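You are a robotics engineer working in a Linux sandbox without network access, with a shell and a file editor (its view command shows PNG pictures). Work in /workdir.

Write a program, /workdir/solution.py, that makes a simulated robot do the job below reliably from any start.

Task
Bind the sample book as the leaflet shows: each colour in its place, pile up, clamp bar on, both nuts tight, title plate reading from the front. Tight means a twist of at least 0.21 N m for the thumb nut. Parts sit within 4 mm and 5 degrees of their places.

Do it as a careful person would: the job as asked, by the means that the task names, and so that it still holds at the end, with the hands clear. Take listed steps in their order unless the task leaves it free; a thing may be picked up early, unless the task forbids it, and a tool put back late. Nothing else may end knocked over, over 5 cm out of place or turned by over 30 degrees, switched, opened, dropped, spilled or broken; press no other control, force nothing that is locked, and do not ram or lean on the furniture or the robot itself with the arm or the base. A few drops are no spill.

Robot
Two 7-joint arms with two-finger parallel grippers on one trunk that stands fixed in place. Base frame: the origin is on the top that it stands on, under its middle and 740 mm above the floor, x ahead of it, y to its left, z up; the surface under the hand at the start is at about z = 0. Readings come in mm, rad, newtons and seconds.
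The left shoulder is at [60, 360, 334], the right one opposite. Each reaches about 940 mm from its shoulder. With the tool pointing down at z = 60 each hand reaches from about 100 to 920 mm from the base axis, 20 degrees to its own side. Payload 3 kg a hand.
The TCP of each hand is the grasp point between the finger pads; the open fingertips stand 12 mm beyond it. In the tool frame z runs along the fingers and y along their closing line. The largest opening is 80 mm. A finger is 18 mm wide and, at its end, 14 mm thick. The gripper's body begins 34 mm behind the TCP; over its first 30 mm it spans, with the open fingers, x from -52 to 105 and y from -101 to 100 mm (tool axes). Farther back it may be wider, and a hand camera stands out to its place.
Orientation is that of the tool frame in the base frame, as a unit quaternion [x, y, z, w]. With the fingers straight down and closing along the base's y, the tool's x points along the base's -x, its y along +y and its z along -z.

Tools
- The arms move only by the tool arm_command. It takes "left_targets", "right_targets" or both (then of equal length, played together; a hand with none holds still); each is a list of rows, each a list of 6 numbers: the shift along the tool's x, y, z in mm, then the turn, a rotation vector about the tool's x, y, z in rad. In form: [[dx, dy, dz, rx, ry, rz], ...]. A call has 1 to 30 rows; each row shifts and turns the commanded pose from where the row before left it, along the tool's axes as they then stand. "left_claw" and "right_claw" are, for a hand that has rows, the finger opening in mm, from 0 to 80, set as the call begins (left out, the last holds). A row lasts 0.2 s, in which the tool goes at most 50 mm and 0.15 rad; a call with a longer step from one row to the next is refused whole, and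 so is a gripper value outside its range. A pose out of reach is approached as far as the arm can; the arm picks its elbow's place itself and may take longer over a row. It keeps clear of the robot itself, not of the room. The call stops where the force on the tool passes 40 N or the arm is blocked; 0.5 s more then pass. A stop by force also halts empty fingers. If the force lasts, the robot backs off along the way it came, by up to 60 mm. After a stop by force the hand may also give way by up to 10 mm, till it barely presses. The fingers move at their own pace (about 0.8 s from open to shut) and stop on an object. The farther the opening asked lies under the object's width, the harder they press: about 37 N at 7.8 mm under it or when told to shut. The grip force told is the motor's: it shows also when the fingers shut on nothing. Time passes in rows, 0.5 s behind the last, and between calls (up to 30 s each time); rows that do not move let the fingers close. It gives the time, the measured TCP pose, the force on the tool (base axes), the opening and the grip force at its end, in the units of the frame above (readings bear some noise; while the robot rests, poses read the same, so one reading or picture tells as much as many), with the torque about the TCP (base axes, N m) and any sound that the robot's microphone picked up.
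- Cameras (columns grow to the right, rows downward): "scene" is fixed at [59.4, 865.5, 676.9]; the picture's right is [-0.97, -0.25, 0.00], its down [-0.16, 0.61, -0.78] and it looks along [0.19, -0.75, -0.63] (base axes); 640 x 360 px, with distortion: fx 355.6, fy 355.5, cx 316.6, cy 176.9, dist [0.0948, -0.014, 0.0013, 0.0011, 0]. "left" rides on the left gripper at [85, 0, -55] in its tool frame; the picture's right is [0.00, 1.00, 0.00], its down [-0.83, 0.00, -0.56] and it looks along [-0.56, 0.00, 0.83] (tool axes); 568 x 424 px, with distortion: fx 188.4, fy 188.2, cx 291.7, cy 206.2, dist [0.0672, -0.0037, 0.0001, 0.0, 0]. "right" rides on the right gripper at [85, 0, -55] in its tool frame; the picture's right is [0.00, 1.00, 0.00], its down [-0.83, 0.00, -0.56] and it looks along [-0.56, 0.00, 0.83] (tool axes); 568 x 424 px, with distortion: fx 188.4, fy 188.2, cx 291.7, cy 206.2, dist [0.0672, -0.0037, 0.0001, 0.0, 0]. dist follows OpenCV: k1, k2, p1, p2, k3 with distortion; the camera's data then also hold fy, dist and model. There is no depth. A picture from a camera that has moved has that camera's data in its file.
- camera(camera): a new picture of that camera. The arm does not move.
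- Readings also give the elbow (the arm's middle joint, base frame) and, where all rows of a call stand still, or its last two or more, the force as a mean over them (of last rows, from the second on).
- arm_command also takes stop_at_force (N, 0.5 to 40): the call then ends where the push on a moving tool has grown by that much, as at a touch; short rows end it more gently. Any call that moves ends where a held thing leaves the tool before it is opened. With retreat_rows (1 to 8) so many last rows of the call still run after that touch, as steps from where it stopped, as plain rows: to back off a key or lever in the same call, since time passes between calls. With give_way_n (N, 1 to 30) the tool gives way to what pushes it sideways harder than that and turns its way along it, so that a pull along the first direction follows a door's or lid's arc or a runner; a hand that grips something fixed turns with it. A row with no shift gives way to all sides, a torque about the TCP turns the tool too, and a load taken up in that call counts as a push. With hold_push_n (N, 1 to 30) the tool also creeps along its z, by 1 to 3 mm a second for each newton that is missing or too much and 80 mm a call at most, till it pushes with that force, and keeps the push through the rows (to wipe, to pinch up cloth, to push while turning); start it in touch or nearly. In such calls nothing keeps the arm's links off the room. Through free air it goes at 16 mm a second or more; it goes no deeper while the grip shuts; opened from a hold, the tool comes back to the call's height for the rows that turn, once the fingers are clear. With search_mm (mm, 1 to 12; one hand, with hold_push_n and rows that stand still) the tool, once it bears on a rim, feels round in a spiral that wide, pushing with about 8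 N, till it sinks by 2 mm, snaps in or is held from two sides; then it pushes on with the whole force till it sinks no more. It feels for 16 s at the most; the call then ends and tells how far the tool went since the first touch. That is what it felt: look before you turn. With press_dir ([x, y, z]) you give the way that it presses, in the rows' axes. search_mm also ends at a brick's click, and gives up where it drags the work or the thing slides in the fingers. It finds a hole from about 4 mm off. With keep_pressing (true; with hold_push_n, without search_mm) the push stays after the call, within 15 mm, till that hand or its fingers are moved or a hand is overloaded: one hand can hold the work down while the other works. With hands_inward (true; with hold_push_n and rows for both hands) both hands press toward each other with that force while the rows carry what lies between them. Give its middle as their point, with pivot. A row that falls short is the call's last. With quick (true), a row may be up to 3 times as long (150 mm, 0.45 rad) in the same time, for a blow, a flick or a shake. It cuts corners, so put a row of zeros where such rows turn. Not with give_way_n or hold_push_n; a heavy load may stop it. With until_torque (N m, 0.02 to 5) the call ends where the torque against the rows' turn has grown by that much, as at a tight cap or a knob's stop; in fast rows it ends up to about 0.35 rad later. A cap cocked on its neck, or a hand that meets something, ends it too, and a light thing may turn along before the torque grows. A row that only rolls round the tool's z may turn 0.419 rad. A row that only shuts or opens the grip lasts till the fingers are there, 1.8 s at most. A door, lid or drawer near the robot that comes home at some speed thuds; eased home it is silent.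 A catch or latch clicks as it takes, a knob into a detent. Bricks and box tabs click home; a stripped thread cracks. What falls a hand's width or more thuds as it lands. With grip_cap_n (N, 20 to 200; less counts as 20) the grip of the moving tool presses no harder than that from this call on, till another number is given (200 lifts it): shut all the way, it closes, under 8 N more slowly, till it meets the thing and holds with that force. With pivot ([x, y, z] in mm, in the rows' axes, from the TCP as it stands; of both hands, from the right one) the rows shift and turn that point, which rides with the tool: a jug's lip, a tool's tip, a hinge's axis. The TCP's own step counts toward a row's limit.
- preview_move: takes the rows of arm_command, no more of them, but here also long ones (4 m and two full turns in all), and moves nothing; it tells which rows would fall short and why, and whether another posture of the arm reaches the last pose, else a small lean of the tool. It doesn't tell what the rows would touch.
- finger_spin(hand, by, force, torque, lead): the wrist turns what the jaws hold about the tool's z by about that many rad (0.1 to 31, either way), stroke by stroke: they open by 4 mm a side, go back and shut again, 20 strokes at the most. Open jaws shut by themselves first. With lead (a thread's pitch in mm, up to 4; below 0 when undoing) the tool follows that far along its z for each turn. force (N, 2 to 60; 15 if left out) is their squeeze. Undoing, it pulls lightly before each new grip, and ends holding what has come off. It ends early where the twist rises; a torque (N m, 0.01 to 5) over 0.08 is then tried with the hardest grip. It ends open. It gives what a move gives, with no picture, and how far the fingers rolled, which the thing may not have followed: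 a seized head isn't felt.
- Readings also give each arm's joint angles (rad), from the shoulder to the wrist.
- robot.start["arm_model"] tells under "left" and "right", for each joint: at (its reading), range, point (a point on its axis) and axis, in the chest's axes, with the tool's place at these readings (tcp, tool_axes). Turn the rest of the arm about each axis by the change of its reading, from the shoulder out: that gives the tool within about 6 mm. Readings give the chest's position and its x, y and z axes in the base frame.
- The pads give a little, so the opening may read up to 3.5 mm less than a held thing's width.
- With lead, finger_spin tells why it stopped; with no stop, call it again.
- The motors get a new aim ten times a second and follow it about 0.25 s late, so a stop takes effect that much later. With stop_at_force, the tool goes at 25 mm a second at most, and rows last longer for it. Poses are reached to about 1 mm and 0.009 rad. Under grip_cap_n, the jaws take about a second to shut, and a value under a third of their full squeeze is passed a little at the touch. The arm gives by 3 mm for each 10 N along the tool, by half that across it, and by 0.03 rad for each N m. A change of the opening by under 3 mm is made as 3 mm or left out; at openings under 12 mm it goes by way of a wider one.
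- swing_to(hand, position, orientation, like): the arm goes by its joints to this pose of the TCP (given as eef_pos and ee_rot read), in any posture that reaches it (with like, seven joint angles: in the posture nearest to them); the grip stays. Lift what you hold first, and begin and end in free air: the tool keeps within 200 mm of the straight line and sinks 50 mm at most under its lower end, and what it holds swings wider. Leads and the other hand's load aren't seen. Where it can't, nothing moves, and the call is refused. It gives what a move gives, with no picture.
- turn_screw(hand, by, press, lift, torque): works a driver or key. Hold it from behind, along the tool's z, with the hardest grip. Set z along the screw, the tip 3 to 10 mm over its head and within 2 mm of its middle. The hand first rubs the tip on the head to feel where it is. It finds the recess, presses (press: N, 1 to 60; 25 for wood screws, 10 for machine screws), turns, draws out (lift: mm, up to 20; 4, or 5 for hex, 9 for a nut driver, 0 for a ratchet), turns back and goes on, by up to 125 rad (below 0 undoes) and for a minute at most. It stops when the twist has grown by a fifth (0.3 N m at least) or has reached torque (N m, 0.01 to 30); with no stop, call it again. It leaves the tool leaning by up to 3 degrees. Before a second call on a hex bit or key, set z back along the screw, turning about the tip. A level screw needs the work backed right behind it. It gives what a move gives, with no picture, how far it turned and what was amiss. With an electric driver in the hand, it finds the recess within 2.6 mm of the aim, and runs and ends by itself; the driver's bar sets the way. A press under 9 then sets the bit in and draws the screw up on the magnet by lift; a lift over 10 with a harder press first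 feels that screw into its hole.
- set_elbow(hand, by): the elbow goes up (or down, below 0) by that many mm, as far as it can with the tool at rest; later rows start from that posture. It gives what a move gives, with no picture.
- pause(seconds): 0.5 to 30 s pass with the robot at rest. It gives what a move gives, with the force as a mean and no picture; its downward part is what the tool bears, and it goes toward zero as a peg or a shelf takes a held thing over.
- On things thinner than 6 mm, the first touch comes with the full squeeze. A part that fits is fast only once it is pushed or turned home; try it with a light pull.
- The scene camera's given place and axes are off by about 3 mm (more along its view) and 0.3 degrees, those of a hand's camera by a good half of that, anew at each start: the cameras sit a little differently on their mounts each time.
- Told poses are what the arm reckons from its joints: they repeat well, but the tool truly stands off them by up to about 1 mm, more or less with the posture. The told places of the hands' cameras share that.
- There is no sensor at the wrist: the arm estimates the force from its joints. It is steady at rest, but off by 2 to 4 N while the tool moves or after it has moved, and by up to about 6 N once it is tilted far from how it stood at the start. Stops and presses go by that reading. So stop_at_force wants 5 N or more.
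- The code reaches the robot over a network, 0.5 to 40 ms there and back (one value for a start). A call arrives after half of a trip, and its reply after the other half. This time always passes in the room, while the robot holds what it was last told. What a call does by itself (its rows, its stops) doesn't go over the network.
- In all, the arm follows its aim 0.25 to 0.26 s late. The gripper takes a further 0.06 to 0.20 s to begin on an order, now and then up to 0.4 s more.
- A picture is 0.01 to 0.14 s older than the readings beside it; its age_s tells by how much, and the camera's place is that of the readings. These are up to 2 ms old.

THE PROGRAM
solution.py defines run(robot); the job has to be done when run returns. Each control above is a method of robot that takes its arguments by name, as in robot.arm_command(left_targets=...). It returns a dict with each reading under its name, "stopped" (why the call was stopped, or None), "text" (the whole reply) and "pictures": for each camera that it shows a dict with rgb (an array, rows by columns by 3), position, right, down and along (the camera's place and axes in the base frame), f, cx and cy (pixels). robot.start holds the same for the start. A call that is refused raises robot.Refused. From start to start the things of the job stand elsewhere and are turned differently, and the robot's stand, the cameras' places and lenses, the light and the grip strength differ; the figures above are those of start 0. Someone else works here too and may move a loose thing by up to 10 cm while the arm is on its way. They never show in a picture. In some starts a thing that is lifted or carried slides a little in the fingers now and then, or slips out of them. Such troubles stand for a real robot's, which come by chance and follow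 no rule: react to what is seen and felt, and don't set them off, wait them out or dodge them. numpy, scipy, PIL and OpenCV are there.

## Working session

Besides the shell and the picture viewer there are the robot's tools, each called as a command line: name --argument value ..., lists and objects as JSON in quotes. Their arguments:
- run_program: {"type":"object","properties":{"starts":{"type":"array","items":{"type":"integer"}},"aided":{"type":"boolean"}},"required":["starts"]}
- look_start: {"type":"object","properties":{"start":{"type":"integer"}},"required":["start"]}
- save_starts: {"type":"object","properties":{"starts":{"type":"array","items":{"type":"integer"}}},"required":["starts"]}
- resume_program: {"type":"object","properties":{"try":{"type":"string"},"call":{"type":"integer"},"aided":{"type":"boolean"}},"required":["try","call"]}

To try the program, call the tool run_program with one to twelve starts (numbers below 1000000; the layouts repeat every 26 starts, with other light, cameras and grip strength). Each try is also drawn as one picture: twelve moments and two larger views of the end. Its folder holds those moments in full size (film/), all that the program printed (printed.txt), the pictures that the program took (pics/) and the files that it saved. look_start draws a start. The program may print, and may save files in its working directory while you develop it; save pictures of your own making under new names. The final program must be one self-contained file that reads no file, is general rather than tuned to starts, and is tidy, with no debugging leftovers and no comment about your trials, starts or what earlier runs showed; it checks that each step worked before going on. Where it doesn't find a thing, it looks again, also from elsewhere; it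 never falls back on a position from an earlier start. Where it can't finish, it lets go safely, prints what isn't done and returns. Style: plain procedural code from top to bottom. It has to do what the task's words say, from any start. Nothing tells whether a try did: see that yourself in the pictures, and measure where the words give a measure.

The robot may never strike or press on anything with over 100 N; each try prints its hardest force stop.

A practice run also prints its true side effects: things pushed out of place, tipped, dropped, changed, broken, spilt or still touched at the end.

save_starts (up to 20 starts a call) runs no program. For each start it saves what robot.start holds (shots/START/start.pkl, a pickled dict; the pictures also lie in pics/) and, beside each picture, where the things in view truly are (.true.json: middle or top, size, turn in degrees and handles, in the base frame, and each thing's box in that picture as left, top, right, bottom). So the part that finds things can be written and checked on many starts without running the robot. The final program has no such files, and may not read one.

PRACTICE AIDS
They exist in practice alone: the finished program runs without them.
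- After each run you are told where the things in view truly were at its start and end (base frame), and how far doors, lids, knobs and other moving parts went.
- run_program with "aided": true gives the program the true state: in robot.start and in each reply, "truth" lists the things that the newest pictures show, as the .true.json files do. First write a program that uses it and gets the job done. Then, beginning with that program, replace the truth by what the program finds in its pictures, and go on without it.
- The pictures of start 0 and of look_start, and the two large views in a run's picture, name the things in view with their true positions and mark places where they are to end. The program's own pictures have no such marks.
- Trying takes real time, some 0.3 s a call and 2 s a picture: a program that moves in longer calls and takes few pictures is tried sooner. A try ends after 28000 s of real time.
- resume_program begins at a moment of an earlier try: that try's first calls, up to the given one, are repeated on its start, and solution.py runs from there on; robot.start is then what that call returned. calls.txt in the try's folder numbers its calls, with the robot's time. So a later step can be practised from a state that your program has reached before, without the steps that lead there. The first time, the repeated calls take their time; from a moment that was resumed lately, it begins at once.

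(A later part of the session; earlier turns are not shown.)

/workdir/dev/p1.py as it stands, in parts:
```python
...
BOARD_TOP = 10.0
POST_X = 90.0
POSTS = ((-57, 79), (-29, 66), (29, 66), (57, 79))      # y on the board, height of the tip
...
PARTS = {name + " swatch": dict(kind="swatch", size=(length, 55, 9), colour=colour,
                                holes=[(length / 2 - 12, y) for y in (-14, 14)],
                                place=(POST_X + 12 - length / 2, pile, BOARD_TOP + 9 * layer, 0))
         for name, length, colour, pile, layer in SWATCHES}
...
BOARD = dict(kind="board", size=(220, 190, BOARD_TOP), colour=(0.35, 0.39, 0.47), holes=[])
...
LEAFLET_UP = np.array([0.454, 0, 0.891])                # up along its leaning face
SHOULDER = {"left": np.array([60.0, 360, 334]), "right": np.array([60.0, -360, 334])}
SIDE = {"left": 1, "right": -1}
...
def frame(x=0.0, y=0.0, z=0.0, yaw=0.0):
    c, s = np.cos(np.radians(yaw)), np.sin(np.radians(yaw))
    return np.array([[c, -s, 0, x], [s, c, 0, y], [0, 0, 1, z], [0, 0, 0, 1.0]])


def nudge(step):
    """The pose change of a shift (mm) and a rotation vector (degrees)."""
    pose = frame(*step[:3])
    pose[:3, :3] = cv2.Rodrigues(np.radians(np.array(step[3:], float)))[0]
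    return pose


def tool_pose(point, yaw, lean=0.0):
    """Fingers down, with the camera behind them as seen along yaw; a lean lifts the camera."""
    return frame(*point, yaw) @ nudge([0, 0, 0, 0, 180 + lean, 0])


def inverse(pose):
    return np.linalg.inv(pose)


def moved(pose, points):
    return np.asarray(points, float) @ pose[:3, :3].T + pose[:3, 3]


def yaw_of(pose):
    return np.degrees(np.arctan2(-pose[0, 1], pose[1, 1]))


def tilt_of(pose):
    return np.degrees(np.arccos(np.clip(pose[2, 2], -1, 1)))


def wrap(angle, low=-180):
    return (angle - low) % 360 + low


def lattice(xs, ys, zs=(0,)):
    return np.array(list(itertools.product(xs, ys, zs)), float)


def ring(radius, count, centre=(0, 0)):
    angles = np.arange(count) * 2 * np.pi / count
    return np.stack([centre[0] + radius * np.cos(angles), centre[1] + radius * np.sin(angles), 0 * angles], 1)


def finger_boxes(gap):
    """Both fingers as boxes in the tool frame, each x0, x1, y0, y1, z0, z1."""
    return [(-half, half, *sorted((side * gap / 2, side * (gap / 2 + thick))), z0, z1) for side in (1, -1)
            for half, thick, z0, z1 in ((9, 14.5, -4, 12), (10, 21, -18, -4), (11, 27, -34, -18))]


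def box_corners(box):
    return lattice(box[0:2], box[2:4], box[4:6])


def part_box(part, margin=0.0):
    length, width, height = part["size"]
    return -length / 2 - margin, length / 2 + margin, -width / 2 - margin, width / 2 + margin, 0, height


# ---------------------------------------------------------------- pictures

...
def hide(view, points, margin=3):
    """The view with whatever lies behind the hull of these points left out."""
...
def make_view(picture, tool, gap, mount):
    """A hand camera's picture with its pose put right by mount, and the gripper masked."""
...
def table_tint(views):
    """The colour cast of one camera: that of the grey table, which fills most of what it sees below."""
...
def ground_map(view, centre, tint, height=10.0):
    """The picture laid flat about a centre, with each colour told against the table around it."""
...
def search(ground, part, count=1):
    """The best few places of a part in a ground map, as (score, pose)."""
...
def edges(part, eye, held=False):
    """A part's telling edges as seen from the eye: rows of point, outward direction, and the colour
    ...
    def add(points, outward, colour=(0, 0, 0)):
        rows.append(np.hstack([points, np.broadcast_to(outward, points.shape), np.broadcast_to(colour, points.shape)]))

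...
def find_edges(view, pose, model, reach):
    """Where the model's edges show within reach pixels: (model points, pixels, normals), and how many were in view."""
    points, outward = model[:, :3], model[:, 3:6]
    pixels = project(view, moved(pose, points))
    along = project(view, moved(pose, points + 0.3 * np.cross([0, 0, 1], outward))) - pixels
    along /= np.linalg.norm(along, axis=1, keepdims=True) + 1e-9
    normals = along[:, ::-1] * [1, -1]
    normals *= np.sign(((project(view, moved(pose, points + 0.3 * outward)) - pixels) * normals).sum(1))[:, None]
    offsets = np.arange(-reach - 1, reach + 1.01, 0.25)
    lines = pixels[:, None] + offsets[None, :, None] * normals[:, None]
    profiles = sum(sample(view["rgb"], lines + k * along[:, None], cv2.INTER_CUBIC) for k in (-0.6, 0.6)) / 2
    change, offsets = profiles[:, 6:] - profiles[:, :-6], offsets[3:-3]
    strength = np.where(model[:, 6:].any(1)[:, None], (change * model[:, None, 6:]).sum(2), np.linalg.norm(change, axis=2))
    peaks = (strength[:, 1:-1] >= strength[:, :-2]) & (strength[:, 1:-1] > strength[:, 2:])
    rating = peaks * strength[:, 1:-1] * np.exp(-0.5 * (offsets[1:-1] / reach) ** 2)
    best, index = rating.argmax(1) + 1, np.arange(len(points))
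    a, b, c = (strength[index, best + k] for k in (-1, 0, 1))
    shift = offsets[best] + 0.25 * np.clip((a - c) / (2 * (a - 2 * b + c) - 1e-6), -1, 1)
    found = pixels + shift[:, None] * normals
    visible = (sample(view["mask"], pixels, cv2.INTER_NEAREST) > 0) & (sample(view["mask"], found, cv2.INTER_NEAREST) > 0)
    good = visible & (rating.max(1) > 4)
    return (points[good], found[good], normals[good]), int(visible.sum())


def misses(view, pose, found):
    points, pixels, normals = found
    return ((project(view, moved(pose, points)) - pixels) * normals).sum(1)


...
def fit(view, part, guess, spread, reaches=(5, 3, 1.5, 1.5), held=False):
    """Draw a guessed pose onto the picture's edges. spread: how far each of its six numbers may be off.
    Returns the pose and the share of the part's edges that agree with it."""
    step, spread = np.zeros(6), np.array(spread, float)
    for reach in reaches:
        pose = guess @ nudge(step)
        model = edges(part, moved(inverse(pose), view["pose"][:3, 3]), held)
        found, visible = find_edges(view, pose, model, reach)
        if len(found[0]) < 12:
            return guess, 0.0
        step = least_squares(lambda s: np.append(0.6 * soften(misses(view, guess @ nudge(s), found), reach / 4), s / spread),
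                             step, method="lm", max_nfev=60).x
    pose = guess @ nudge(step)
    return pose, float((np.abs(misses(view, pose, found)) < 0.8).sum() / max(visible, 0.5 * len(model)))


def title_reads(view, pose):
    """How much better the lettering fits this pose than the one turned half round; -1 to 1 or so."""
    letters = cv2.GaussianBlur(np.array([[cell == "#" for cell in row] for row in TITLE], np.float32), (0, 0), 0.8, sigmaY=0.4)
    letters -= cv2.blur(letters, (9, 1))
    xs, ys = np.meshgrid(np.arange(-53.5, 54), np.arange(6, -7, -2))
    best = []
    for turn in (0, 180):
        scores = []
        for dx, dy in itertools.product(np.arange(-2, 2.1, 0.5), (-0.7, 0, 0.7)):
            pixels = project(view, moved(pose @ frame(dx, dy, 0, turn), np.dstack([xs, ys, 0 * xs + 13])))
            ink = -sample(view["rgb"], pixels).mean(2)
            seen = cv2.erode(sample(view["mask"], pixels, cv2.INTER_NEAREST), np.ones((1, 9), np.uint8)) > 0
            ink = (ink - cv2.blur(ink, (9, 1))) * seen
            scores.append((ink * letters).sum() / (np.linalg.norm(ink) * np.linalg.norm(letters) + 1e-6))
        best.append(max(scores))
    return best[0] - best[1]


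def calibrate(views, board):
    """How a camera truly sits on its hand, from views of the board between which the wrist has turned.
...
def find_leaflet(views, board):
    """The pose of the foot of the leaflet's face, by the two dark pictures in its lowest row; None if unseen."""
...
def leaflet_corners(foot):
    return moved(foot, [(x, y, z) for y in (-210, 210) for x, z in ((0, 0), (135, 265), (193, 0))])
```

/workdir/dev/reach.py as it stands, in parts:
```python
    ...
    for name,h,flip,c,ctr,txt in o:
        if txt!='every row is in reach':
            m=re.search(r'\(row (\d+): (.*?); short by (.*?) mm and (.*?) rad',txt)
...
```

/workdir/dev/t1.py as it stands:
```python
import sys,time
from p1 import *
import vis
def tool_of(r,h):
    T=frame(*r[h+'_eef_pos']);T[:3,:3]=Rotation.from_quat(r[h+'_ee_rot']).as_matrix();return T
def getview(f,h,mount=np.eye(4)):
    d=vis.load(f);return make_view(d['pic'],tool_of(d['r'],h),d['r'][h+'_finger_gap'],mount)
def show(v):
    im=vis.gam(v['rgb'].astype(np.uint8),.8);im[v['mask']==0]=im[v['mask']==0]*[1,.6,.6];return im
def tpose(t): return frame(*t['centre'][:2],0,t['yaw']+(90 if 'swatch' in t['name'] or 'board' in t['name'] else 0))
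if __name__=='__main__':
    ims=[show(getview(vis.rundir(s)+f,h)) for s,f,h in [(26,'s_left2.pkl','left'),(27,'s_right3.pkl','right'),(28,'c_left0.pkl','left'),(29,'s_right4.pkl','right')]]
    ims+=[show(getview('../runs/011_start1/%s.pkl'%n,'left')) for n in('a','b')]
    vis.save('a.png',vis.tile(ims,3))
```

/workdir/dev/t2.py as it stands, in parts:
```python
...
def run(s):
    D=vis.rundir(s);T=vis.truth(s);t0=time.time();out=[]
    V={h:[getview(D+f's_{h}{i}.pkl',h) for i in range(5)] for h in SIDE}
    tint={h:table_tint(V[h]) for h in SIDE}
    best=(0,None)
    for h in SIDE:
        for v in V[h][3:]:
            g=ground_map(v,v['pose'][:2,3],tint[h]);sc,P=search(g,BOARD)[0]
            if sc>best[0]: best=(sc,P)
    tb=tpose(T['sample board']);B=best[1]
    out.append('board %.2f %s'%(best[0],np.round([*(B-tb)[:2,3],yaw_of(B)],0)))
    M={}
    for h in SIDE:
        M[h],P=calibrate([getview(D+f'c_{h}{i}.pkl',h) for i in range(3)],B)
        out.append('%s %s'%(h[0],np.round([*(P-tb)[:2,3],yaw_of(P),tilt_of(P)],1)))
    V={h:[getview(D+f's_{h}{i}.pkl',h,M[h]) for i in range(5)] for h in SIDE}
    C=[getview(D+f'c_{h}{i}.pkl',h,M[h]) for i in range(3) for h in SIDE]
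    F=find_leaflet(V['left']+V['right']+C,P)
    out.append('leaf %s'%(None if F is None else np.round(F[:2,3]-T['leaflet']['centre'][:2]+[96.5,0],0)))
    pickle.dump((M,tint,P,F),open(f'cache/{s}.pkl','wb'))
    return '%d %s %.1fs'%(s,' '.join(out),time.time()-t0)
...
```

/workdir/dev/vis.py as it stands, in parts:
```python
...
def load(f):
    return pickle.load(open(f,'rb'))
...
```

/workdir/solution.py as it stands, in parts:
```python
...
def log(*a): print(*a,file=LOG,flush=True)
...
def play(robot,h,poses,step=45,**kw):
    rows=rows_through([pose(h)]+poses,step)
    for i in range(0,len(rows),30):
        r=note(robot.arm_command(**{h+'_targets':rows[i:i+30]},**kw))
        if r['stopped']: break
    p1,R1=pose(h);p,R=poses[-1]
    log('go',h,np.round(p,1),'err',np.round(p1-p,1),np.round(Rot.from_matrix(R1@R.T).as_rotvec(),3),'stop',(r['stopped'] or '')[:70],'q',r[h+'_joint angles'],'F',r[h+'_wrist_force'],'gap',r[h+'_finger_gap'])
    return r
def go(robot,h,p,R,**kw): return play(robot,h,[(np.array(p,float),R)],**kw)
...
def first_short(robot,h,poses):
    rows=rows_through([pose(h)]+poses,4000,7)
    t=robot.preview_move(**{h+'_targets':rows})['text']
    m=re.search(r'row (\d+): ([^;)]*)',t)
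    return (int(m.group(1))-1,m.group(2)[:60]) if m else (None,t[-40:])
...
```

```bash
cd /workdir/dev
python3 - <<'E'
s=open('p1.py').read()
s=s.replace('''    return (points[good], found[good], normals[good]), int(visible.sum())''','''    return (points[good], found[good], normals[good]), good, visible''')
s=s.replace('''(model points, pixels, normals), and how many were in view."""''','''(model points, pixels, normals),
    which of the model's rows these are, and which rows were in view."""''')
s=s.replace('''found, visible = find_edges(view, pose, model, reach)''','''found, good, visible = find_edges(view, pose, model, reach)''')
s=s.replace('''    return pose, float((np.abs(misses(view, pose, found)) < 0.8).sum() / max(visible, 0.5 * len(model)))''','''    good[good] = np.abs(misses(view, pose, found)) < 0.8
    ends = np.abs(model[:, 3]) > 0.6
    return pose, float(min(good[rows].sum() / max(visible[rows].sum(), 0.3 * rows.sum()) for rows in (ends, ~ends)))''')
s=s.replace('''Returns the pose and the share of the part's edges that agree with it."""''','''Returns the pose and the share of edges that agree with it, lengthwise or crosswise, whichever is less."""''')
open('p1.py','w').write(s)
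E
cat > p2.py <<'E'


# ---------------------------------------------------------------- room to move

# The hand without its fingers: body, side box, camera, wrist. Each is x0, x1, y0, y1, z0, z1 in the tool frame.
HAND_BOXES = [(-30, 30, -101, 101, -115, -34), (-52, -30, -20, 20, -90, -50), (30, 112, -20, 20, -100, -50),
              (-65, 65, -65, 65, -260, -115)]
BACK_OFF = 70           # a grip begins and ends this far back along the fingers


def place_of(job, name):
    return job["board"] @ frame(*PARTS[name]["place"])


def top_points(part, pose):
    """Points on a part's top, as rows of x, y, z and a radius of nought."""
    length, width, height = part["size"]
    if part["kind"] == "nut":
        points = np.vstack([ring(14, 12), ring(7, 6)]) + [0, 0, height]
    else:
        points = lattice(np.linspace(-length / 2, length / 2, length // 9 + 1),
                         np.linspace(-width / 2, width / 2, width // 9 + 1), (height,))
    return np.column_stack([moved(pose, points), np.zeros(len(points))])


def obstacles(job, without=None):
    """Everything that a hand must keep off, as balls: rows of x, y, z and radius."""
    def balls(points, radius):
        return np.column_stack([points, np.full(len(points), radius)])

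    heights = np.arange(0, 420, 15)
    found = [balls(lattice((60,), (-360, 360), heights), 101), balls(lattice((0,), (0,), heights), 33)]
    if job["board"] is not None:
        posts = [(POST_X, y, z) for y, tip in POSTS for z in np.arange(tip - 3, 10, -6)]
        found += [top_points(BOARD, job["board"]), balls(moved(job["board"], posts), 3)]
    if job["leaflet"] is not None:
        face = np.array([LEAFLET_UP * up + [0, y, 0] for up in np.arange(0, 298, 16.5) for y in range(-210, 211, 15)])
        stand = [(x, y, z) for x, y, z in lattice(range(0, 194, 16), (-210, 210), range(0, 266, 16)) if x > z * 0.51]
        found.append(balls(moved(job["leaflet"], np.vstack([face, stand])), 4))
    found += [top_points(PARTS[name], pose) for name, pose in {**job["loose"], **job["placed"]}.items() if name != without]
    return np.vstack(found)


def distance_to_boxes(pose, boxes, balls):
    boxes, local = np.array(boxes, float), (balls[:, :3] - pose[:3, 3]) @ pose[:3, :3]
    out = np.maximum(boxes[:, None, ::2] - local, local - boxes[:, None, 1::2])
    return (np.linalg.norm(np.maximum(out, 0), axis=2) + np.minimum(out.max(2), 0) - balls[:, 3]).min(initial=99)


def wrist_of(hand, tool):
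    """Where the wrist is with the elbow up."""
    along = tool[:3, 2]
    flange = tool[:3, 3] - 207 * along
    outward = flange - SHOULDER[hand]
    outward -= (outward @ along) * along
    return flange - 88 * outward / np.linalg.norm(outward)


def to_polar(hand, tool):
    """A tool pose about its own shoulder: radius, bearing, height, turn of the wrist, lean."""
    x, y = tool[:2, 3] - SHOULDER[hand][:2]
    bearing = np.degrees(np.arctan2(y, x))
    turn = wrap(yaw_of(tool) - bearing, -180 - 45 * SIDE[hand])
    return np.array([np.hypot(x, y), bearing, tool[2, 3], turn, np.degrees(np.arctan2(tool[2, 0], -tool[2, 2]))])


def from_polar(hand, polar):
    radius, bearing, height, turn, lean = polar
    x, y, _ = SHOULDER[hand] + moved(frame(yaw=bearing), [radius, 0, 0])
    return tool_pose((x, y, height), bearing + turn, lean)


def in_reach(hand, tool, slack=0):
    stretch = np.linalg.norm(wrist_of(hand, tool) - SHOULDER[hand])
    turn = to_polar(hand, tool)[3] * SIDE[hand]
    return 213 - slack < stretch < 700 + slack and -195 - slack < turn < 105 + slack


def clearance(job, hand, tool, gap, balls, load=None):
    """The least room between the hand, its forearm or its load and the things around.
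    load is a part and its pose in the tool frame."""
    boxes = HAND_BOXES + finger_boxes(gap)
    near = balls[np.linalg.norm(balls[:, :3] - moved(tool, [0, 0, -100]), axis=1) < 200 + balls[:, 3]]
    corners = moved(tool, np.vstack([box_corners(box) for box in HAND_BOXES]))
    room = min(distance_to_boxes(tool, boxes, near), corners[:, 2].min())
    if load is not None:
        slim = np.column_stack([near[:, :3], near[:, 3].clip(0, 70)])
        room = min(room, distance_to_boxes(tool @ load[1], [part_box(load[0])], slim))
        corners = np.vstack([corners, moved(tool @ load[1], box_corners(part_box(load[0])))])
    if job["table"] is not None:
        low = corners[corners[:, 2] < 280]
        room = min(room, job["table"][0] + 405 - corners[:, 0].max(), 690 - np.abs(low[:, 1] - job["table"][1]).max(initial=0))
    wrist = wrist_of(hand, tool)
    half = np.linalg.norm(wrist - SHOULDER[hand]) / 2
    elbow = (wrist + SHOULDER[hand]) / 2 + [0, 0, np.sqrt(max(355 ** 2 - half ** 2, 0))]
    tall = balls[(balls[:, 2] > 100) & (balls[:, 3] < 10), :3]
    for share in (0, 0.2, 0.4):
        room = min(room, np.linalg.norm(tall - wrist - share * (elbow - wrist), axis=1).min(initial=999) - 75)
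    return room


# ---------------------------------------------------------------- moving

def tool_now(job, hand):
    pose = frame(*job["reading"][hand + "_eef_pos"])
    pose[:3, :3] = Rotation.from_quat(job["reading"][hand + "_ee_rot"]).as_matrix()
    return pose


def gap_now(job, hand):
    return job["reading"][hand + "_finger_gap"]


def rows_through(poses, pace, turn=0.14):
    rows = []
    for start, end in zip(poses, poses[1:]):
        shift = start[:3, :3].T @ (end[:3, 3] - start[:3, 3])
        spin = Rotation.from_matrix(start[:3, :3].T @ end[:3, :3]).as_rotvec()
        count = int(np.ceil(max(1, np.linalg.norm(shift) / pace, np.linalg.norm(spin) / turn)))
        for k in range(count):
            step = Rotation.from_rotvec(-spin * k / count).apply(shift / count)
            rows.append([float(value) for value in (*step, *spin / count)])
    return rows


def command(job, hand, rows, **options):
    """Play rows; False if the arm was stopped on the way."""
    for first in range(0, len(rows), 30):
        job["reading"] = job["robot"].arm_command(**{hand + "_targets": rows[first:first + 30]}, **options)
        if job["reading"]["stopped"]:
            return False
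    return True


def move(job, hand, poses, pace=45.0, **options):
    """Go through the poses in straight lines, pace mm in each row."""
    return command(job, hand, rows_through([tool_now(job, hand), *poses], pace), **options)


def shift(job, hand, by, pace=20.0, **options):
    return move(job, hand, [frame(*by) @ tool_now(job, hand)], pace, **options)


def settle(job, hand, goal):
    """Go to a nearby pose and take out what the arm falls short by."""
    for _ in range(4):
        if not move(job, hand, [goal], 15):
            return False
        left = inverse(goal) @ tool_now(job, hand)
        if np.linalg.norm(moved(left, ring(40, 4))[:, :2] - ring(40, 4)[:, :2], axis=1).max() < 0.55:
            break
    return True


def set_fingers(job, hand, gap):
    command(job, hand, [[0.0] * 6], **{hand + "_claw": float(np.clip(gap, 0, 80))})


def arm_can(job, hand, poses):
    """Whether the arm itself can go through these poses from where it is."""
    rows = rows_through([tool_now(job, hand), *poses], 4000, 7)
    try:
        return "every row is in reach" in job["robot"].preview_move(**{hand + "_targets": rows})["text"]
    except job["robot"].Refused:
        return False


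def sweep(hand, corners):
    """Poses a row apart along a chain of polar poses."""
    poses = []
    for start, end in zip(corners, corners[1:]):
        step = end - start
        length = np.linalg.norm([step[0], step[2], np.radians(step[1]) * max(start[0], end[0])])
        count = int(np.ceil(max(length / 40, np.hypot(step[1] + step[3], step[4]) / 7.5)))
        poses += [from_polar(hand, start + step * k / count) for k in range(1, count + 1)]
    return poses


def travel(job, hand, goal, load=None, then=(), without=None):
    """Take the hand to a pose in free air by the lowest clear way, if it can go on from there through then.
    False if there is no such way or the arm was stopped."""
    now, balls, gap = tool_now(job, hand), obstacles(job, without), gap_now(job, hand)
    ends = [to_polar(hand, now), to_polar(hand, goal)]
    room = min(12, clearance(job, hand, now, gap, balls, load) - 1, clearance(job, hand, goal, gap, balls, load) - 1)
    for floor, inner, outer in ((0, 0, 999), (125, 0, 999), (125, 380, 999), (125, 380, 420), (200, 380, 420),
                                (330, 330, 999), (330, 380, 420)):
        vias = [np.array([np.clip(end[0], inner, outer), end[1], max(end[2], floor), *end[3:]]) for end in ends]
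        poses = sweep(hand, [ends[0], *vias, ends[1]]) + [goal]
        if (all(in_reach(hand, pose, 8) for pose in poses[2:])
                and all(clearance(job, hand, pose, gap, balls, load) >= room for pose in poses)
                and arm_can(job, hand, poses[::-(len(poses) // 24 + 1)][::-1] + list(then))):
            return move(job, hand, poses)
    return False


def park(job, hand):
    """Put an empty hand out of the way, high up at its own side."""
    goal = from_polar(hand, (400, 62 * SIDE[hand], 340, 0, 0))
    if np.linalg.norm(tool_now(job, hand)[:3, 3] - goal[:3, 3]) < 15 or travel(job, hand, goal):
        return True
    return move(job, hand, [tool_now(job, hand) @ frame(z=-60)], 20) and travel(job, hand, goal)


def other(hand):
    return "left" if hand == "right" else "right"


# ---------------------------------------------------------------- looking

SURVEY = ((400, 60, 340, 0, 35), (420, 22, 340, 0, 30), (500, 8, 350, 0, 8), (420, -22, 340, 0, 30), (420, -62, 340, 0, 30))
SECOND_SURVEY = ((380, 35, 330, -70, 25), (560, 25, 330, -90, 25), (520, -5, 330, -150, 30), (380, -5, 330, -70, 25),
                 (400, -45, 330, -120, 25), (480, -50, 330, 20, 10))
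SURE = {"swatch": 1.05, "bar": 1.35, "nut": 1.1, "plate": 1.15, "board": 1.2}     # least trust for a finding to count


def look(job, hand):
    picture = job["robot"].camera(camera=hand)["pictures"][hand]
    return make_view(picture, tool_now(job, hand), gap_now(job, hand), job["mount"][hand])


def tour(job, stops):
    """Pictures from a row of high poses, by one hand after the other: a list of (hand, view)."""
    views = []
    for hand, side in SIDE.items():
        park(job, other(hand))
        for stop in stops:
            if travel(job, hand, from_polar(hand, np.array(stop) * [1, side, 1, side, 1])):
                views.append((hand, look(job, hand)))
    return views


def spot(job, hand, view, names, centre=None):
    """What one view shows of the named loose parts: a list of (trust, name, pose)."""
    view = hide(view, leaflet_corners(job["leaflet"]))
    for name, pose in job["placed"].items():
        view = hide(view, moved(pose, box_corners(part_box(PARTS[name]))), 1)
    ground = ground_map(view, view["pose"][:2, 3] if centre is None else centre, job["tint"][hand])
    found = []
    for name in names:
        part = PARTS[name]
        for score, pose in search(ground, part, 4 if part["kind"] == "nut" else 1):
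            if score > 0.5 and (np.abs(pose[:2, 3] - job["table"]) < (400, 600)).all():
                pose, agreed = fit(view, part, pose, (5, 5, 2, 0.5, 0.5, 5))
                if score * (1 + agreed) > SURE[part["kind"]]:
                    found.append((score * (1 + agreed), name, pose))
    return found


def record(job, findings):
    """Enter the most trusted finding of each part; the two nuts are alike, so each keeps to its nearest."""
    done = set()
    for _, name, pose in sorted(findings, key=lambda finding: -finding[0]):
        if PARTS[name]["kind"] == "nut":
            nuts = [nut for nut in PARTS if PARTS[nut]["kind"] == "nut" and nut not in job["placed"]]
            name = min(nuts, key=lambda nut: np.linalg.norm((job["loose"][nut] - pose)[:2, 3]) if nut in job["loose"] else 25)
        if name not in done:
            done.add(name)
            job["loose"][name] = pose
    return done


def wanted(job):
    return [name for name in PARTS if name not in job["placed"]]


def survey(job, views):
    job["loose"] = {}
    record(job, [finding for hand, view in views for finding in spot(job, hand, view, wanted(job))])


def find_board(job, hand, view):
    """The board's pose in one view with the trust in it."""
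    score, pose = search(ground_map(view, view["pose"][:2, 3], job["tint"][hand]), BOARD)[0]
    pose, agreed = fit(view, BOARD, pose, (8, 8, 2, 0.3, 0.3, 5))
    return score * (1 + agreed), pose


def get_bearings(job):
    """Raise the hands, find the board and the leaflet, calibrate both cameras and find the parts."""
    for hand in SIDE:
        shift(job, hand, (0, 0, max(380 - tool_now(job, hand)[2, 3], 0)), 40)
        set_fingers(job, hand, 80)
    for hand in ("left", "right", "left"):
        park(job, hand)
    views = []
    for stops in (SURVEY, SECOND_SURVEY):
        views += tour(job, stops)
        job["tint"] = {hand: table_tint([view for seer, view in views if seer == hand]) for hand in SIDE}
        trust, board = max((find_board(job, hand, view) for hand, view in views), key=lambda finding: finding[0])
        job["leaflet"] = find_leaflet([view for _, view in views], board)
        if trust > SURE["board"] and job["leaflet"] is not None:
            break
    else:
        return False
    job["board"], job["table"] = board, board[:2, 3].copy()
    for hand in ("right", "left"):
        park(job, other(hand))
        above, turned = to_polar(hand, tool_pose((*job["table"], 190), 0)), []
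        for turn in (60, -30, -120):
            if travel(job, hand, from_polar(hand, (*above[:3], turn * SIDE[hand], 0))):
                turned.append(look(job, hand))
        if len(turned) < 2:
            return False
        job["mount"][hand], job["board"] = calibrate(turned, job["board"])
    survey(job, [(hand, dict(view, pose=view["told"] @ job["mount"][hand])) for hand, view in views])
    return True


def look_for(job, name):
    """Look for a part that is not where it was: from above its last place, then all over the table."""
    last = job["loose"].pop(name, None)
    if last is not None:
        hand = "left" if last[1, 3] > 0 else "right"
        park(job, other(hand))
        radius, bearing = to_polar(hand, last)[:2]
        for turn, height in ((0, 230), (-90 * SIDE[hand], 310)):
            if travel(job, hand, from_polar(hand, (np.clip(radius, 360, 520), bearing, height, turn, 15))):
                record(job, spot(job, hand, look(job, hand), wanted(job), last[:2, 3]))
                if name in job["loose"]:
                    return True
    views = []
    for stops in (SURVEY, SECOND_SURVEY):
        views += tour(job, stops)
        survey(job, views)
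        if name in job["loose"]:
            return True
    return False


# ---------------------------------------------------------------- choosing a grip

def grip_pose(part, along, turn, lean):
    """The tool's pose in a part's frame, with the fingertips just above its underside."""
    tips = {"plate": 5.0, "nut": 3.0}.get(part["kind"], 2.0)
    return tool_pose((along, 0, tips + 12 * np.cos(np.radians(lean)) + 9 * abs(np.sin(np.radians(lean)))), turn, lean)


def seat_for(job, name, hand, grip):
    """The pose in which this hand, with this grip, can set the part in its place; None if it cannot."""
    part, balls = PARTS[name], obstacles(job, name)
    if part["kind"] == "nut":
        upright = tilt_of(grip) > 176
        return place_of(job, name) @ frame(yaw=-yaw_of(grip)) if upright else None
    for turn in (0, 180) if part["kind"] == "bar" else (0,):
        seat = place_of(job, name) @ frame(yaw=turn)
        poses = [seat @ grip, frame(z=95 - seat[2, 3]) @ seat @ grip, viewing_pose(job, seat @ grip, seat)]
        if all(in_reach(hand, pose, -5) and clearance(job, hand, pose, part["size"][1] + 8, balls) > 1.5 for pose in poses):
            return seat
    return None


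def viewing_pose(job, tool, seat):
    """The tool, turned as it will be at the seat, over the board where its camera sees all four edges."""
    pose = frame(z=98 - seat[2, 3]) @ tool
    camera = moved(pose, [85, 0, -55])
    ahead = pose[:3, :3] @ [-0.56, 0, 0.83]
    aim = camera + ahead * (camera[2] - BOARD_TOP) / -ahead[2]
    return frame(*(job["board"][:2, 3] - aim[:2])) @ pose


def grips(job, name, pose):
    """Ways to take a part that lies at pose, the best first: (hand, grip, finger gap)."""
    part, balls = PARTS[name], obstacles(job, name)
    length, width, _ = part["size"]
    nut = part["kind"] == "nut"
    options = []
    for hand, turn, lean, share in itertools.product(SIDE, range(0, 360, 15) if nut else (0, 180), (0, 8, 15, -8, -15, 23, 30, 40),
                                                     (0,) if nut else np.linspace(-1, 1, 9)):
        grip = grip_pose(part, share * (length / 2 - 11), turn, lean)
        if in_reach(hand, pose @ grip) and in_reach(hand, pose @ grip @ frame(z=-BACK_OFF)):
            radius, _, _, wrist, _ = to_polar(hand, pose @ grip)
            cost = abs(lean) / 8 + 3 * abs(share) + max(radius - 450, 0) / 250 + abs(wrist) / 250
            options.append((cost, hand, grip))
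    for spare, room in ((20, 5), (12, 3), (7, 1.2)):
        for cost, hand, grip in sorted(options, key=lambda option: option[0]):
            if (cost < 2 or spare < 20) and all(
                    clearance(job, hand, pose @ grip @ frame(z=-back), width + spare, balls) > room for back in (0, 25, BACK_OFF)):
                yield hand, grip, width + spare


def free_spot(job, name, hand, grip):
    """A pose on the bare table where this hand can lay the part down and then take it well; None if there is none."""
    part, balls = PARTS[name], obstacles(job, name)
    here = tool_now(job, hand) @ inverse(grip)
    spots = [moved(frame(*SHOULDER[hand][:2], 0, bearing), [radius, 0, 0])
             for radius in range(330, 600, 35) for bearing in range(-75, 76, 6)]
    level = grip_pose(part, 0, yaw_of(grip), 0)
    for x, y, _ in sorted(spots, key=lambda point: np.linalg.norm(point[:2] - here[:2, 3])):
        for turn in (0, 45, -45, 90, -90, 180) if abs(y - job["table"][1]) < 500 else ():
            pose = frame(x, y, 0, yaw_of(here) + turn)
            if distance_to_boxes(pose, [(*part_box(part)[:5], 90)], balls) > 28 and all(
                    in_reach(hand, tool, -10) and clearance(job, hand, tool, 80, balls) > 6
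                    for each in (grip, level) for tool in (pose @ each, pose @ each @ frame(z=-BACK_OFF))):
                return pose
    return None


# ---------------------------------------------------------------- taking and laying down

def holds(job, hand, name):
    return abs(gap_now(job, hand) - PARTS[name]["size"][1] + 0.5) < 3.5


def reach_for(job, name):
    """Bring a hand to where a grip of the part begins; grips that can go straight to the seat come first."""
    pose = job["loose"][name]
    for direct in (True, False):
        tried = 0
        for hand, grip, gap in grips(job, name, pose):
            if not direct or seat_for(job, name, hand, grip) is not None:
                park(job, other(hand))
                if travel(job, hand, pose @ grip @ frame(z=-BACK_OFF), then=[pose @ grip]):
                    return hand, grip, gap
                tried += 1
                if tried == 25:
                    break
    return None


def take(job, name):
    """Pick a loose part up. Returns the hand and its grip, or None if that failed."""
    part = PARTS[name]
    for _ in range(5):
        if name not in job["loose"] and not look_for(job, name):
            return None
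        planned = job["loose"][name]
        plan = reach_for(job, name)
        if plan is None:
            return None
        hand, grip, gap = plan
        view = look(job, hand)
        if name not in record(job, spot(job, hand, view, wanted(job), planned[:2, 3])):
            look_for(job, name)
            continue
        pose = job["loose"][name]
        if part["kind"] == "nut":
            pose = frame(*pose[:3, 3], yaw_of(planned))
        elif part["kind"] == "bar" and abs(wrap(yaw_of(pose) - yaw_of(planned))) > 90:
            pose = pose @ frame(yaw=180)
        elif part["kind"] == "plate" and title_reads(view, pose) < 0:
            pose = pose @ frame(yaw=180)
        job["loose"][name] = pose = frame(*pose[:2, 3], 0, yaw_of(pose))
        if (np.linalg.norm((pose - planned)[:2, 3]) > 8 or abs(wrap(yaw_of(pose) - yaw_of(planned))) > 6
                or clearance(job, hand, pose @ grip, gap, obstacles(job, name)) < 1):
            continue
        set_fingers(job, hand, gap)
        if (move(job, hand, [pose @ grip @ frame(z=-BACK_OFF), pose @ grip @ frame(z=-28)], 20)
                and settle(job, hand, pose @ grip @ frame(z=-22))
                and move(job, hand, [pose @ grip], 4, stop_at_force=7)):
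            set_fingers(job, hand, 0)
            if holds(job, hand, name):
                grip = inverse(pose) @ tool_now(job, hand)
                move(job, hand, [frame(z=4) @ pose @ grip, pose @ grip @ frame(z=-BACK_OFF)], 15)
                if holds(job, hand, name):
                    return hand, grip
        let_go(job, hand, gap)
    return None


def let_go(job, hand, gap):
    """Open the fingers to the gap, draw back along them, and open wide."""
    set_fingers(job, hand, gap)
    move(job, hand, [tool_now(job, hand) @ frame(z=-BACK_OFF)], 15)
    set_fingers(job, hand, 80)


def lay_down(job, hand, name, grip):
    """Lay a held part on the bare table, or back where it came from."""
    for pose in (free_spot(job, name, hand, grip), job["loose"].get(name)):
        if pose is not None and travel(job, hand, pose @ grip @ frame(z=-BACK_OFF), (PARTS[name], inverse(grip)), [pose @ grip], name):
            job["loose"][name] = pose
            move(job, hand, [frame(z=20) @ pose @ grip], 15)
            move(job, hand, [frame(z=-2) @ pose @ grip], 3, stop_at_force=6)
            break
    let_go(job, hand, PARTS[name]["size"][1] + 14)


# ---------------------------------------------------------------- setting parts in their places

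def fit_board(job, hand, view):
    """Bring the board's pose up to date from a view over it."""
    for name, pose in job["placed"].items():
        view = hide(view, moved(pose, box_corners(part_box(PARTS[name]))), 2)
    level = frame(*job["board"][:2, 3], 0, yaw_of(job["board"]))
    board, agreed = fit(view, BOARD, level, (5, 5, 1.5, 0.12, 0.12, 3))
    if agreed < 0.6:
        board, agreed = fit(view, BOARD, find_board(job, hand, view)[1], (5, 5, 1.5, 0.12, 0.12, 3))
    if agreed < 0.5:
        return False
    job["board"] = board
    job["placed"] = {name: place_of(job, name) for name in job["placed"]}
    return True


def fit_held(view, name, grip):
    """The pose of a held part, which may have slid or tipped in the fingers; None if it cannot be made out."""
    part, best = PARTS[name], (None, 0.55)
    for slide, tip in sorted(itertools.product((0, 5, -5, 11, -11, 18, -18), (0, 6, -6, 14, -14)), key=lambda pair: np.abs(pair).sum()):
        guess = view["tool"] @ nudge([slide, 0, 0, 0, tip, 0]) @ inverse(grip)
        best = max(best, fit(view, part, guess, (6, 1.5, 2.5, 0.5, 3, 1.5), (7, 3, 1.5, 1.5), True), key=lambda entry: entry[1])
        if best[1] > 0.8:
            break
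    return best[0]


def line_up(job, hand, name, grip):
    """Carry a part over the board and measure both in one picture. Returns the true grip and the seat, or None."""
    part = PARTS[name]
    seat = seat_for(job, name, hand, grip)
    if seat is None or not travel(job, hand, viewing_pose(job, seat @ grip, seat), (part, inverse(grip)), without=name):
        return None
    view = look(job, hand)
    pose = fit_held(view, name, grip) if holds(job, hand, name) else None
    if pose is None or not fit_board(job, hand, hide(view, moved(pose, box_corners(part_box(part))), 4)):
        return None
    if part["kind"] == "nut":
        pose = view["tool"] @ frame(*moved(inverse(view["tool"]), pose[:3, 3])) @ nudge([0, 0, 0, 0, 180, 0])
    grip = inverse(pose) @ view["tool"]
    seat = seat_for(job, name, hand, grip)
    return None if seat is None else (grip, seat)


def sink(job, hand, goal, depth, pace, force):
    """Go down to so many mm above a pose, or till something is in the way. Returns the height left."""
    move(job, hand, [frame(z=depth) @ goal], pace, stop_at_force=force)
    return (tool_now(job, hand) - goal)[2, 3]


def thread_on(job, hand, name, grip, seat):
    """Lower a swatch or the bar over its posts. False if its holes did not find them."""
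    tips = [job["board"][2, 3] + tip - seat[2, 3] for tip in sorted({tip for _, tip in POSTS})]
    goal = seat @ grip
    for x, y in ((0, 0), (1.1, 0), (-1.1, 0), (0, 1.1), (0, -1.1)):
        aim = frame(x, y) @ goal
        if not settle(job, hand, frame(z=tips[1] + 5) @ aim) or not holds(job, hand, name):
            return False
        if sink(job, hand, aim, tips[0] - 7, 2, 6) < tips[0] - 4:
            for force in (7, 12, 16):
                if sink(job, hand, aim, -2, 4, force) < 2.2:
                    return True
        move(job, hand, [frame(z=tips[1] + 5 - (tool_now(job, hand) - aim)[2, 3]) @ tool_now(job, hand)], 5)
    return False


def sits(job, hand, name, seat):
    """Look at a part that was just let go: whether it lies in its place."""
    tool = tool_now(job, hand)
    travel(job, hand, viewing_pose(job, seat @ frame(z=15) @ frame(*-tool[:3, 3]) @ tool, seat))
    view = look(job, hand)
    fit_board(job, hand, view)
    turn = frame(yaw=yaw_of(inverse(place_of(job, name)) @ seat) // 1)
    pose, agreed = fit(view, PARTS[name], place_of(job, name) @ turn, (3, 3, 3, 2, 2, 2), held=True)
    off = inverse(place_of(job, name) @ turn) @ pose
    return agreed > 0.5 and np.linalg.norm(off[:3, 3]) < 3.5 and tilt_of(off) < 4 and abs(yaw_of(off)) < 4


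def put_in(job, hand, name, grip):
    """Set a held part in its place and let go. False, with the part laid down or lost, if that failed."""
    part = PARTS[name]
    for _ in range(3):
        lined = line_up(job, hand, name, grip)
        if lined is None:
            break
        grip, seat = lined
        move(job, hand, [frame(z=92 - seat[2, 3]) @ seat @ grip], 25)
        if {"nut": screw_on, "plate": set_in_pocket}.get(part["kind"], thread_on)(job, hand, name, grip, seat):
            let_go(job, hand, part["size"][1] + 9)
            job["placed"][name] = place_of(job, name)
            job["loose"].pop(name, None)
            return sits(job, hand, name, seat) or True
        if not holds(job, hand, name):
            break
    if holds(job, hand, name):
        lay_down(job, hand, name, grip)
    else:
        let_go(job, hand, 80)
    return False


def screw_on(job, hand, name, grip, seat):
    raise SystemExit


def set_in_pocket(job, hand, name, grip, seat):
    raise SystemExit


def fit_part(job, name):
    for _ in range(5):
        taken = take(job, name)
        if taken is not None and put_in(job, taken[0], name, taken[1]):
            return True
    return False


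def run(robot):
    job = dict(robot=robot, reading=robot.start, mount={hand: np.eye(4) for hand in SIDE}, tint={},
               board=None, leaflet=None, table=None, loose={}, placed={})
    if not get_bearings(job):
        print("Not done: the board or the leaflet was not found, so nothing is bound.")
        return
    for name in PARTS:
        if not fit_part(job, name):
            break
    for hand in SIDE:
        park(job, hand)
    print("Not done: " + ", ".join(wanted(job)) + "." if wanted(job) else "The sample book is bound.")
E
cat > dbg.py <<'E'


# ================================================================ dev hooks
import pickle as _pk, time as _tm, traceback as _tb
_LOG = open('log.txt', 'w'); _D = {'n': 0, 'depth': 0, 'job': None, 'truth': {}}
def _f(x):
    if isinstance(x, np.ndarray) and x.shape == (4, 4):
        t = tilt_of(x); return '[%.1f %.1f %.1f y%.1f t%.1f]' % (*x[:3, 3], yaw_of(x), t if t < 90 else np.degrees(np.arctan2(x[2, 0], -x[2, 2])))
    if isinstance(x, np.ndarray): return str(np.round(x, 1)) if x.size < 8 else '<a>'
    if isinstance(x, dict): return ''
    if isinstance(x, (list, tuple, set)): return '(' + ','.join(_f(y) for y in x) + ')' if len(x) < 5 else '<%d>' % len(x)
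    if isinstance(x, (float, np.floating)): return '%.2f' % x
    return str(x)
def _log(*a): print(' ' * _D['depth'] + ' '.join(_f(x) for x in a), file=_LOG, flush=True)
def _wrap(name, pre=False):
    f = globals()[name]
    def g(*a, **k):
        if pre: _log('>' + name, *a[1:], '#%d' % _D['n']); _D['depth'] += 1
        try: r = f(*a, **k)
        finally:
            if pre: _D['depth'] -= 1
        _log(name, *(a[1:] if not pre else ()), '->', r)
        return r
    globals()[name] = g
for _n in ['fit_part', 'take', 'put_in', 'lay_down', 'look_for', 'get_bearings', 'screw_on', 'set_in_pocket', 'thread_on', 'push_free', 'tighten']:
    if _n in globals(): _wrap(_n, True)
for _n in ['reach_for', 'line_up', 'sink', 'sits', 'free_spot', 'title_reads']:
    if _n in globals(): _wrap(_n)
_travel = travel
def travel(job, hand, goal, *a, **k):
    r = _travel(job, hand, goal, *a, **k)
    if not r: _log('travel FAILED', hand, goal)
    return r
_fit = fit
def fit(view, part, guess, spread, *a, **k):
    r = _fit(view, part, guess, spread, *a, **k)
    if spread[2] != 2:
        names = [n for n in PARTS if PARTS[n] is part] or ['sample board']
        t = _D['truth'].get(names[0])
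        _log('fit', names[0], r, 'from', guess, *(('truth', t['centre'], t['yaw'], t['tilt']) if t else ()))
    return r
class _Robot:
    def __init__(s, r): s.r = r; s.start = r.start; s.Refused = r.Refused
    def __getattr__(s, n):
        f = getattr(s.r, n)
        def g(**k):
            _D['n'] += 1
            r = f(**k)
            if n == 'camera':
                job = _D['job']; h = k['camera']
                _D['truth'] = {t['name']: t for t in r.get('truth') or []}
                p = dict(r['pictures'][h]); p['rgb'] = cv2.imencode('.jpg', p['rgb'], [1, 96])[1] if _JPG else p['rgb']
                _pk.dump({'pic': p, 'r': {k: v for k, v in job['reading'].items() if k not in ('pictures', 'text')}, 'truth': r.get('truth'), 'hand': h,
                          'job': {k: v for k, v in job.items() if k not in ('robot', 'reading')}}, open('v%04d.pkl' % _D['n'], 'wb'))
                _log('pic', _D['n'], h, tool_now(job, h))
            elif n == 'preview_move':
                if 'every row is in reach' not in r['text']: _log('preview:', r['text'][:170].replace('\n', ' '))
            elif r['stopped'] and 'as much as was asked' not in r['stopped'] or n != 'arm_command':
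                _log('!!' + n, '#%d' % _D['n'], 't%.0f' % r['clock'], (r['stopped'] or '')[:200], r['text'].split('\n')[-1][:300] if n != 'arm_command' else '')
            if n != 'camera' and n != 'preview_move':
                for l in r['text'].split('\n'):
                    if 'sound' in l or 'heard' in l or 'microphone' in l: _log('!!', l[:150])
            return r
        return g
_JPG = False
_gb = get_bearings
def get_bearings(job):
    _D['job'] = job
    if _RESUME:
        st = _pk.load(open(_RESUME, 'rb')); job.update(st['job']); _D['n'] = st['n']
        job['reading'] = job['robot'].arm_command(left_targets=[[0.] * 6]); return True
    r = _gb(job); _log({k: 0 for k in job}, 'loose', len(job['loose']), 'missing', [n for n in PARTS if n not in job['loose']], job['board'], job['leaflet'])
    return r
_fp = fit_part
def fit_part(job, name):
    if name in job['placed']: return True
    _pk.dump({'job': {k: v for k, v in job.items() if k not in ('robot', 'reading')}, 'n': _D['n']}, open('state_%s.pkl' % name.replace(' ', '_'), 'wb'))
    if name == _STOP: raise SystemExit
    return _fp(job, name)
_run = run
def run(robot):
    try: _run(_Robot(robot))
    except SystemExit: pass
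    except Exception: _log(_tb.format_exc()); print(_tb.format_exc()[-400:])
    _log('cpu', _tm.process_time())
E
cat > build.py <<'E'
import sys
a=dict(x.split('=',1) for x in sys.argv[1:] if '=' in x)
s=open('/workdir/dev/p1.py').read()+open('/workdir/dev/p2.py').read()
if 'final' not in sys.argv:
    if 'extra' in a: s+=open('/workdir/dev/'+a['extra']).read()
    d=open('/workdir/dev/dbg.py').read()
    if 'resume' in a:
        import base64
        d=d.replace("_pk.load(open(_RESUME, 'rb'))","_pk.loads(__import__('base64').b64decode(%r))"%base64.b64encode(open(a['resume'],'rb').read()))
    s+='\n_RESUME=%r\n_STOP=%r\n'%(a.get('resume'),a.get('stop'))+d
compile(s,'s','exec')
open('/workdir/solution.py','w').write(s)
E
python3 build.py "stop=first nut"
```

```text
(no output)
```

run_program --starts '[0]' --aided true

```text
start 0: the program ran to its end; ended at 347 s after 305 calls; force stops 1, the hardest at 40 N; side effects: none; picture: runs/015_start0/film.png
truly, at the start (base frame, mm): grey swatch middle [432.0, -229.0, 5.0], turned 3.0 degrees; brown swatch middle [429.0, 148.0, 5.0], turned -90.0 degrees; red swatch middle [396.0, 499.0, 5.0], turned -98.0 degrees; blue swatch middle [340.0, -309.0, 5.0], turned -175.0 degrees; beige swatch middle [554.0, -339.0, 5.0], turned -152.0 degrees; orange swatch middle [467.0, 328.0, 5.0], turned -89.0 degrees; black swatch middle [440.0, 241.0, 5.0], turned -71.0 degrees; yellow swatch middle [221.0, -203.0, 5.0], turned -34.0 degrees; clamp bar middle [348.0, 398.0, 5.0], turned -6.0 degrees; title plate middle [365.0, -505.0, 7.0], turned 125.0 degrees; thumb nut middle [304.0, 232.0, 8.0], turned 94.0 degrees; thumb nut middle [225.0, -293.0, 8.0], turned 59.0 degrees; leaflet middle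 [629.0, -15.0, 133.0], turned -90.0 degrees; sample board middle [340.0, -15.0, 39.0], turned -90.0 degrees
truly, at the end (base frame, mm): grey swatch middle [432.0, -229.0, 5.0], turned 3.0 degrees; brown swatch middle [316.0, 152.0, 5.0], turned -89.0 degrees; red swatch middle [396.0, 499.0, 5.0], turned -98.0 degrees; blue swatch middle [340.0, -309.0, 5.0], turned -175.0 degrees; beige swatch middle [554.0, -339.0, 5.0], turned -152.0 degrees; orange swatch middle [467.0, 328.0, 5.0], turned -89.0 degrees; green swatch middle [148.0, -101.0, 5.0], turned -80.0 degrees; purple swatch middle [109.0, 46.0, 5.0], turned -36.0 degrees; black swatch middle [440.0, 241.0, 5.0], turned -71.0 degrees; yellow swatch middle [221.0, -203.0, 5.0], turned -34.0 degrees; clamp bar middle [348.0, 398.0, 5.0], turned -6.0 degrees; title plate middle [365.0, -505.0, 7.0], turned 125.0 degrees; thumb nut middle [304.0, 232.0, 8.0], turned 94.0 degrees
truly, parts that move: kit box inner wall turns from 90 (shut) to 0 (open) degrees: -0 at the start, -0 to -0 on the way, -0 at the end
Not done: brown swatch, grey swatch, blue swatch, red swatch, orange swatch, beige swatch, purple swatch, green swatch, yellow swatch, black swatch, clamp bar, first nut, second nut, title plate.
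```

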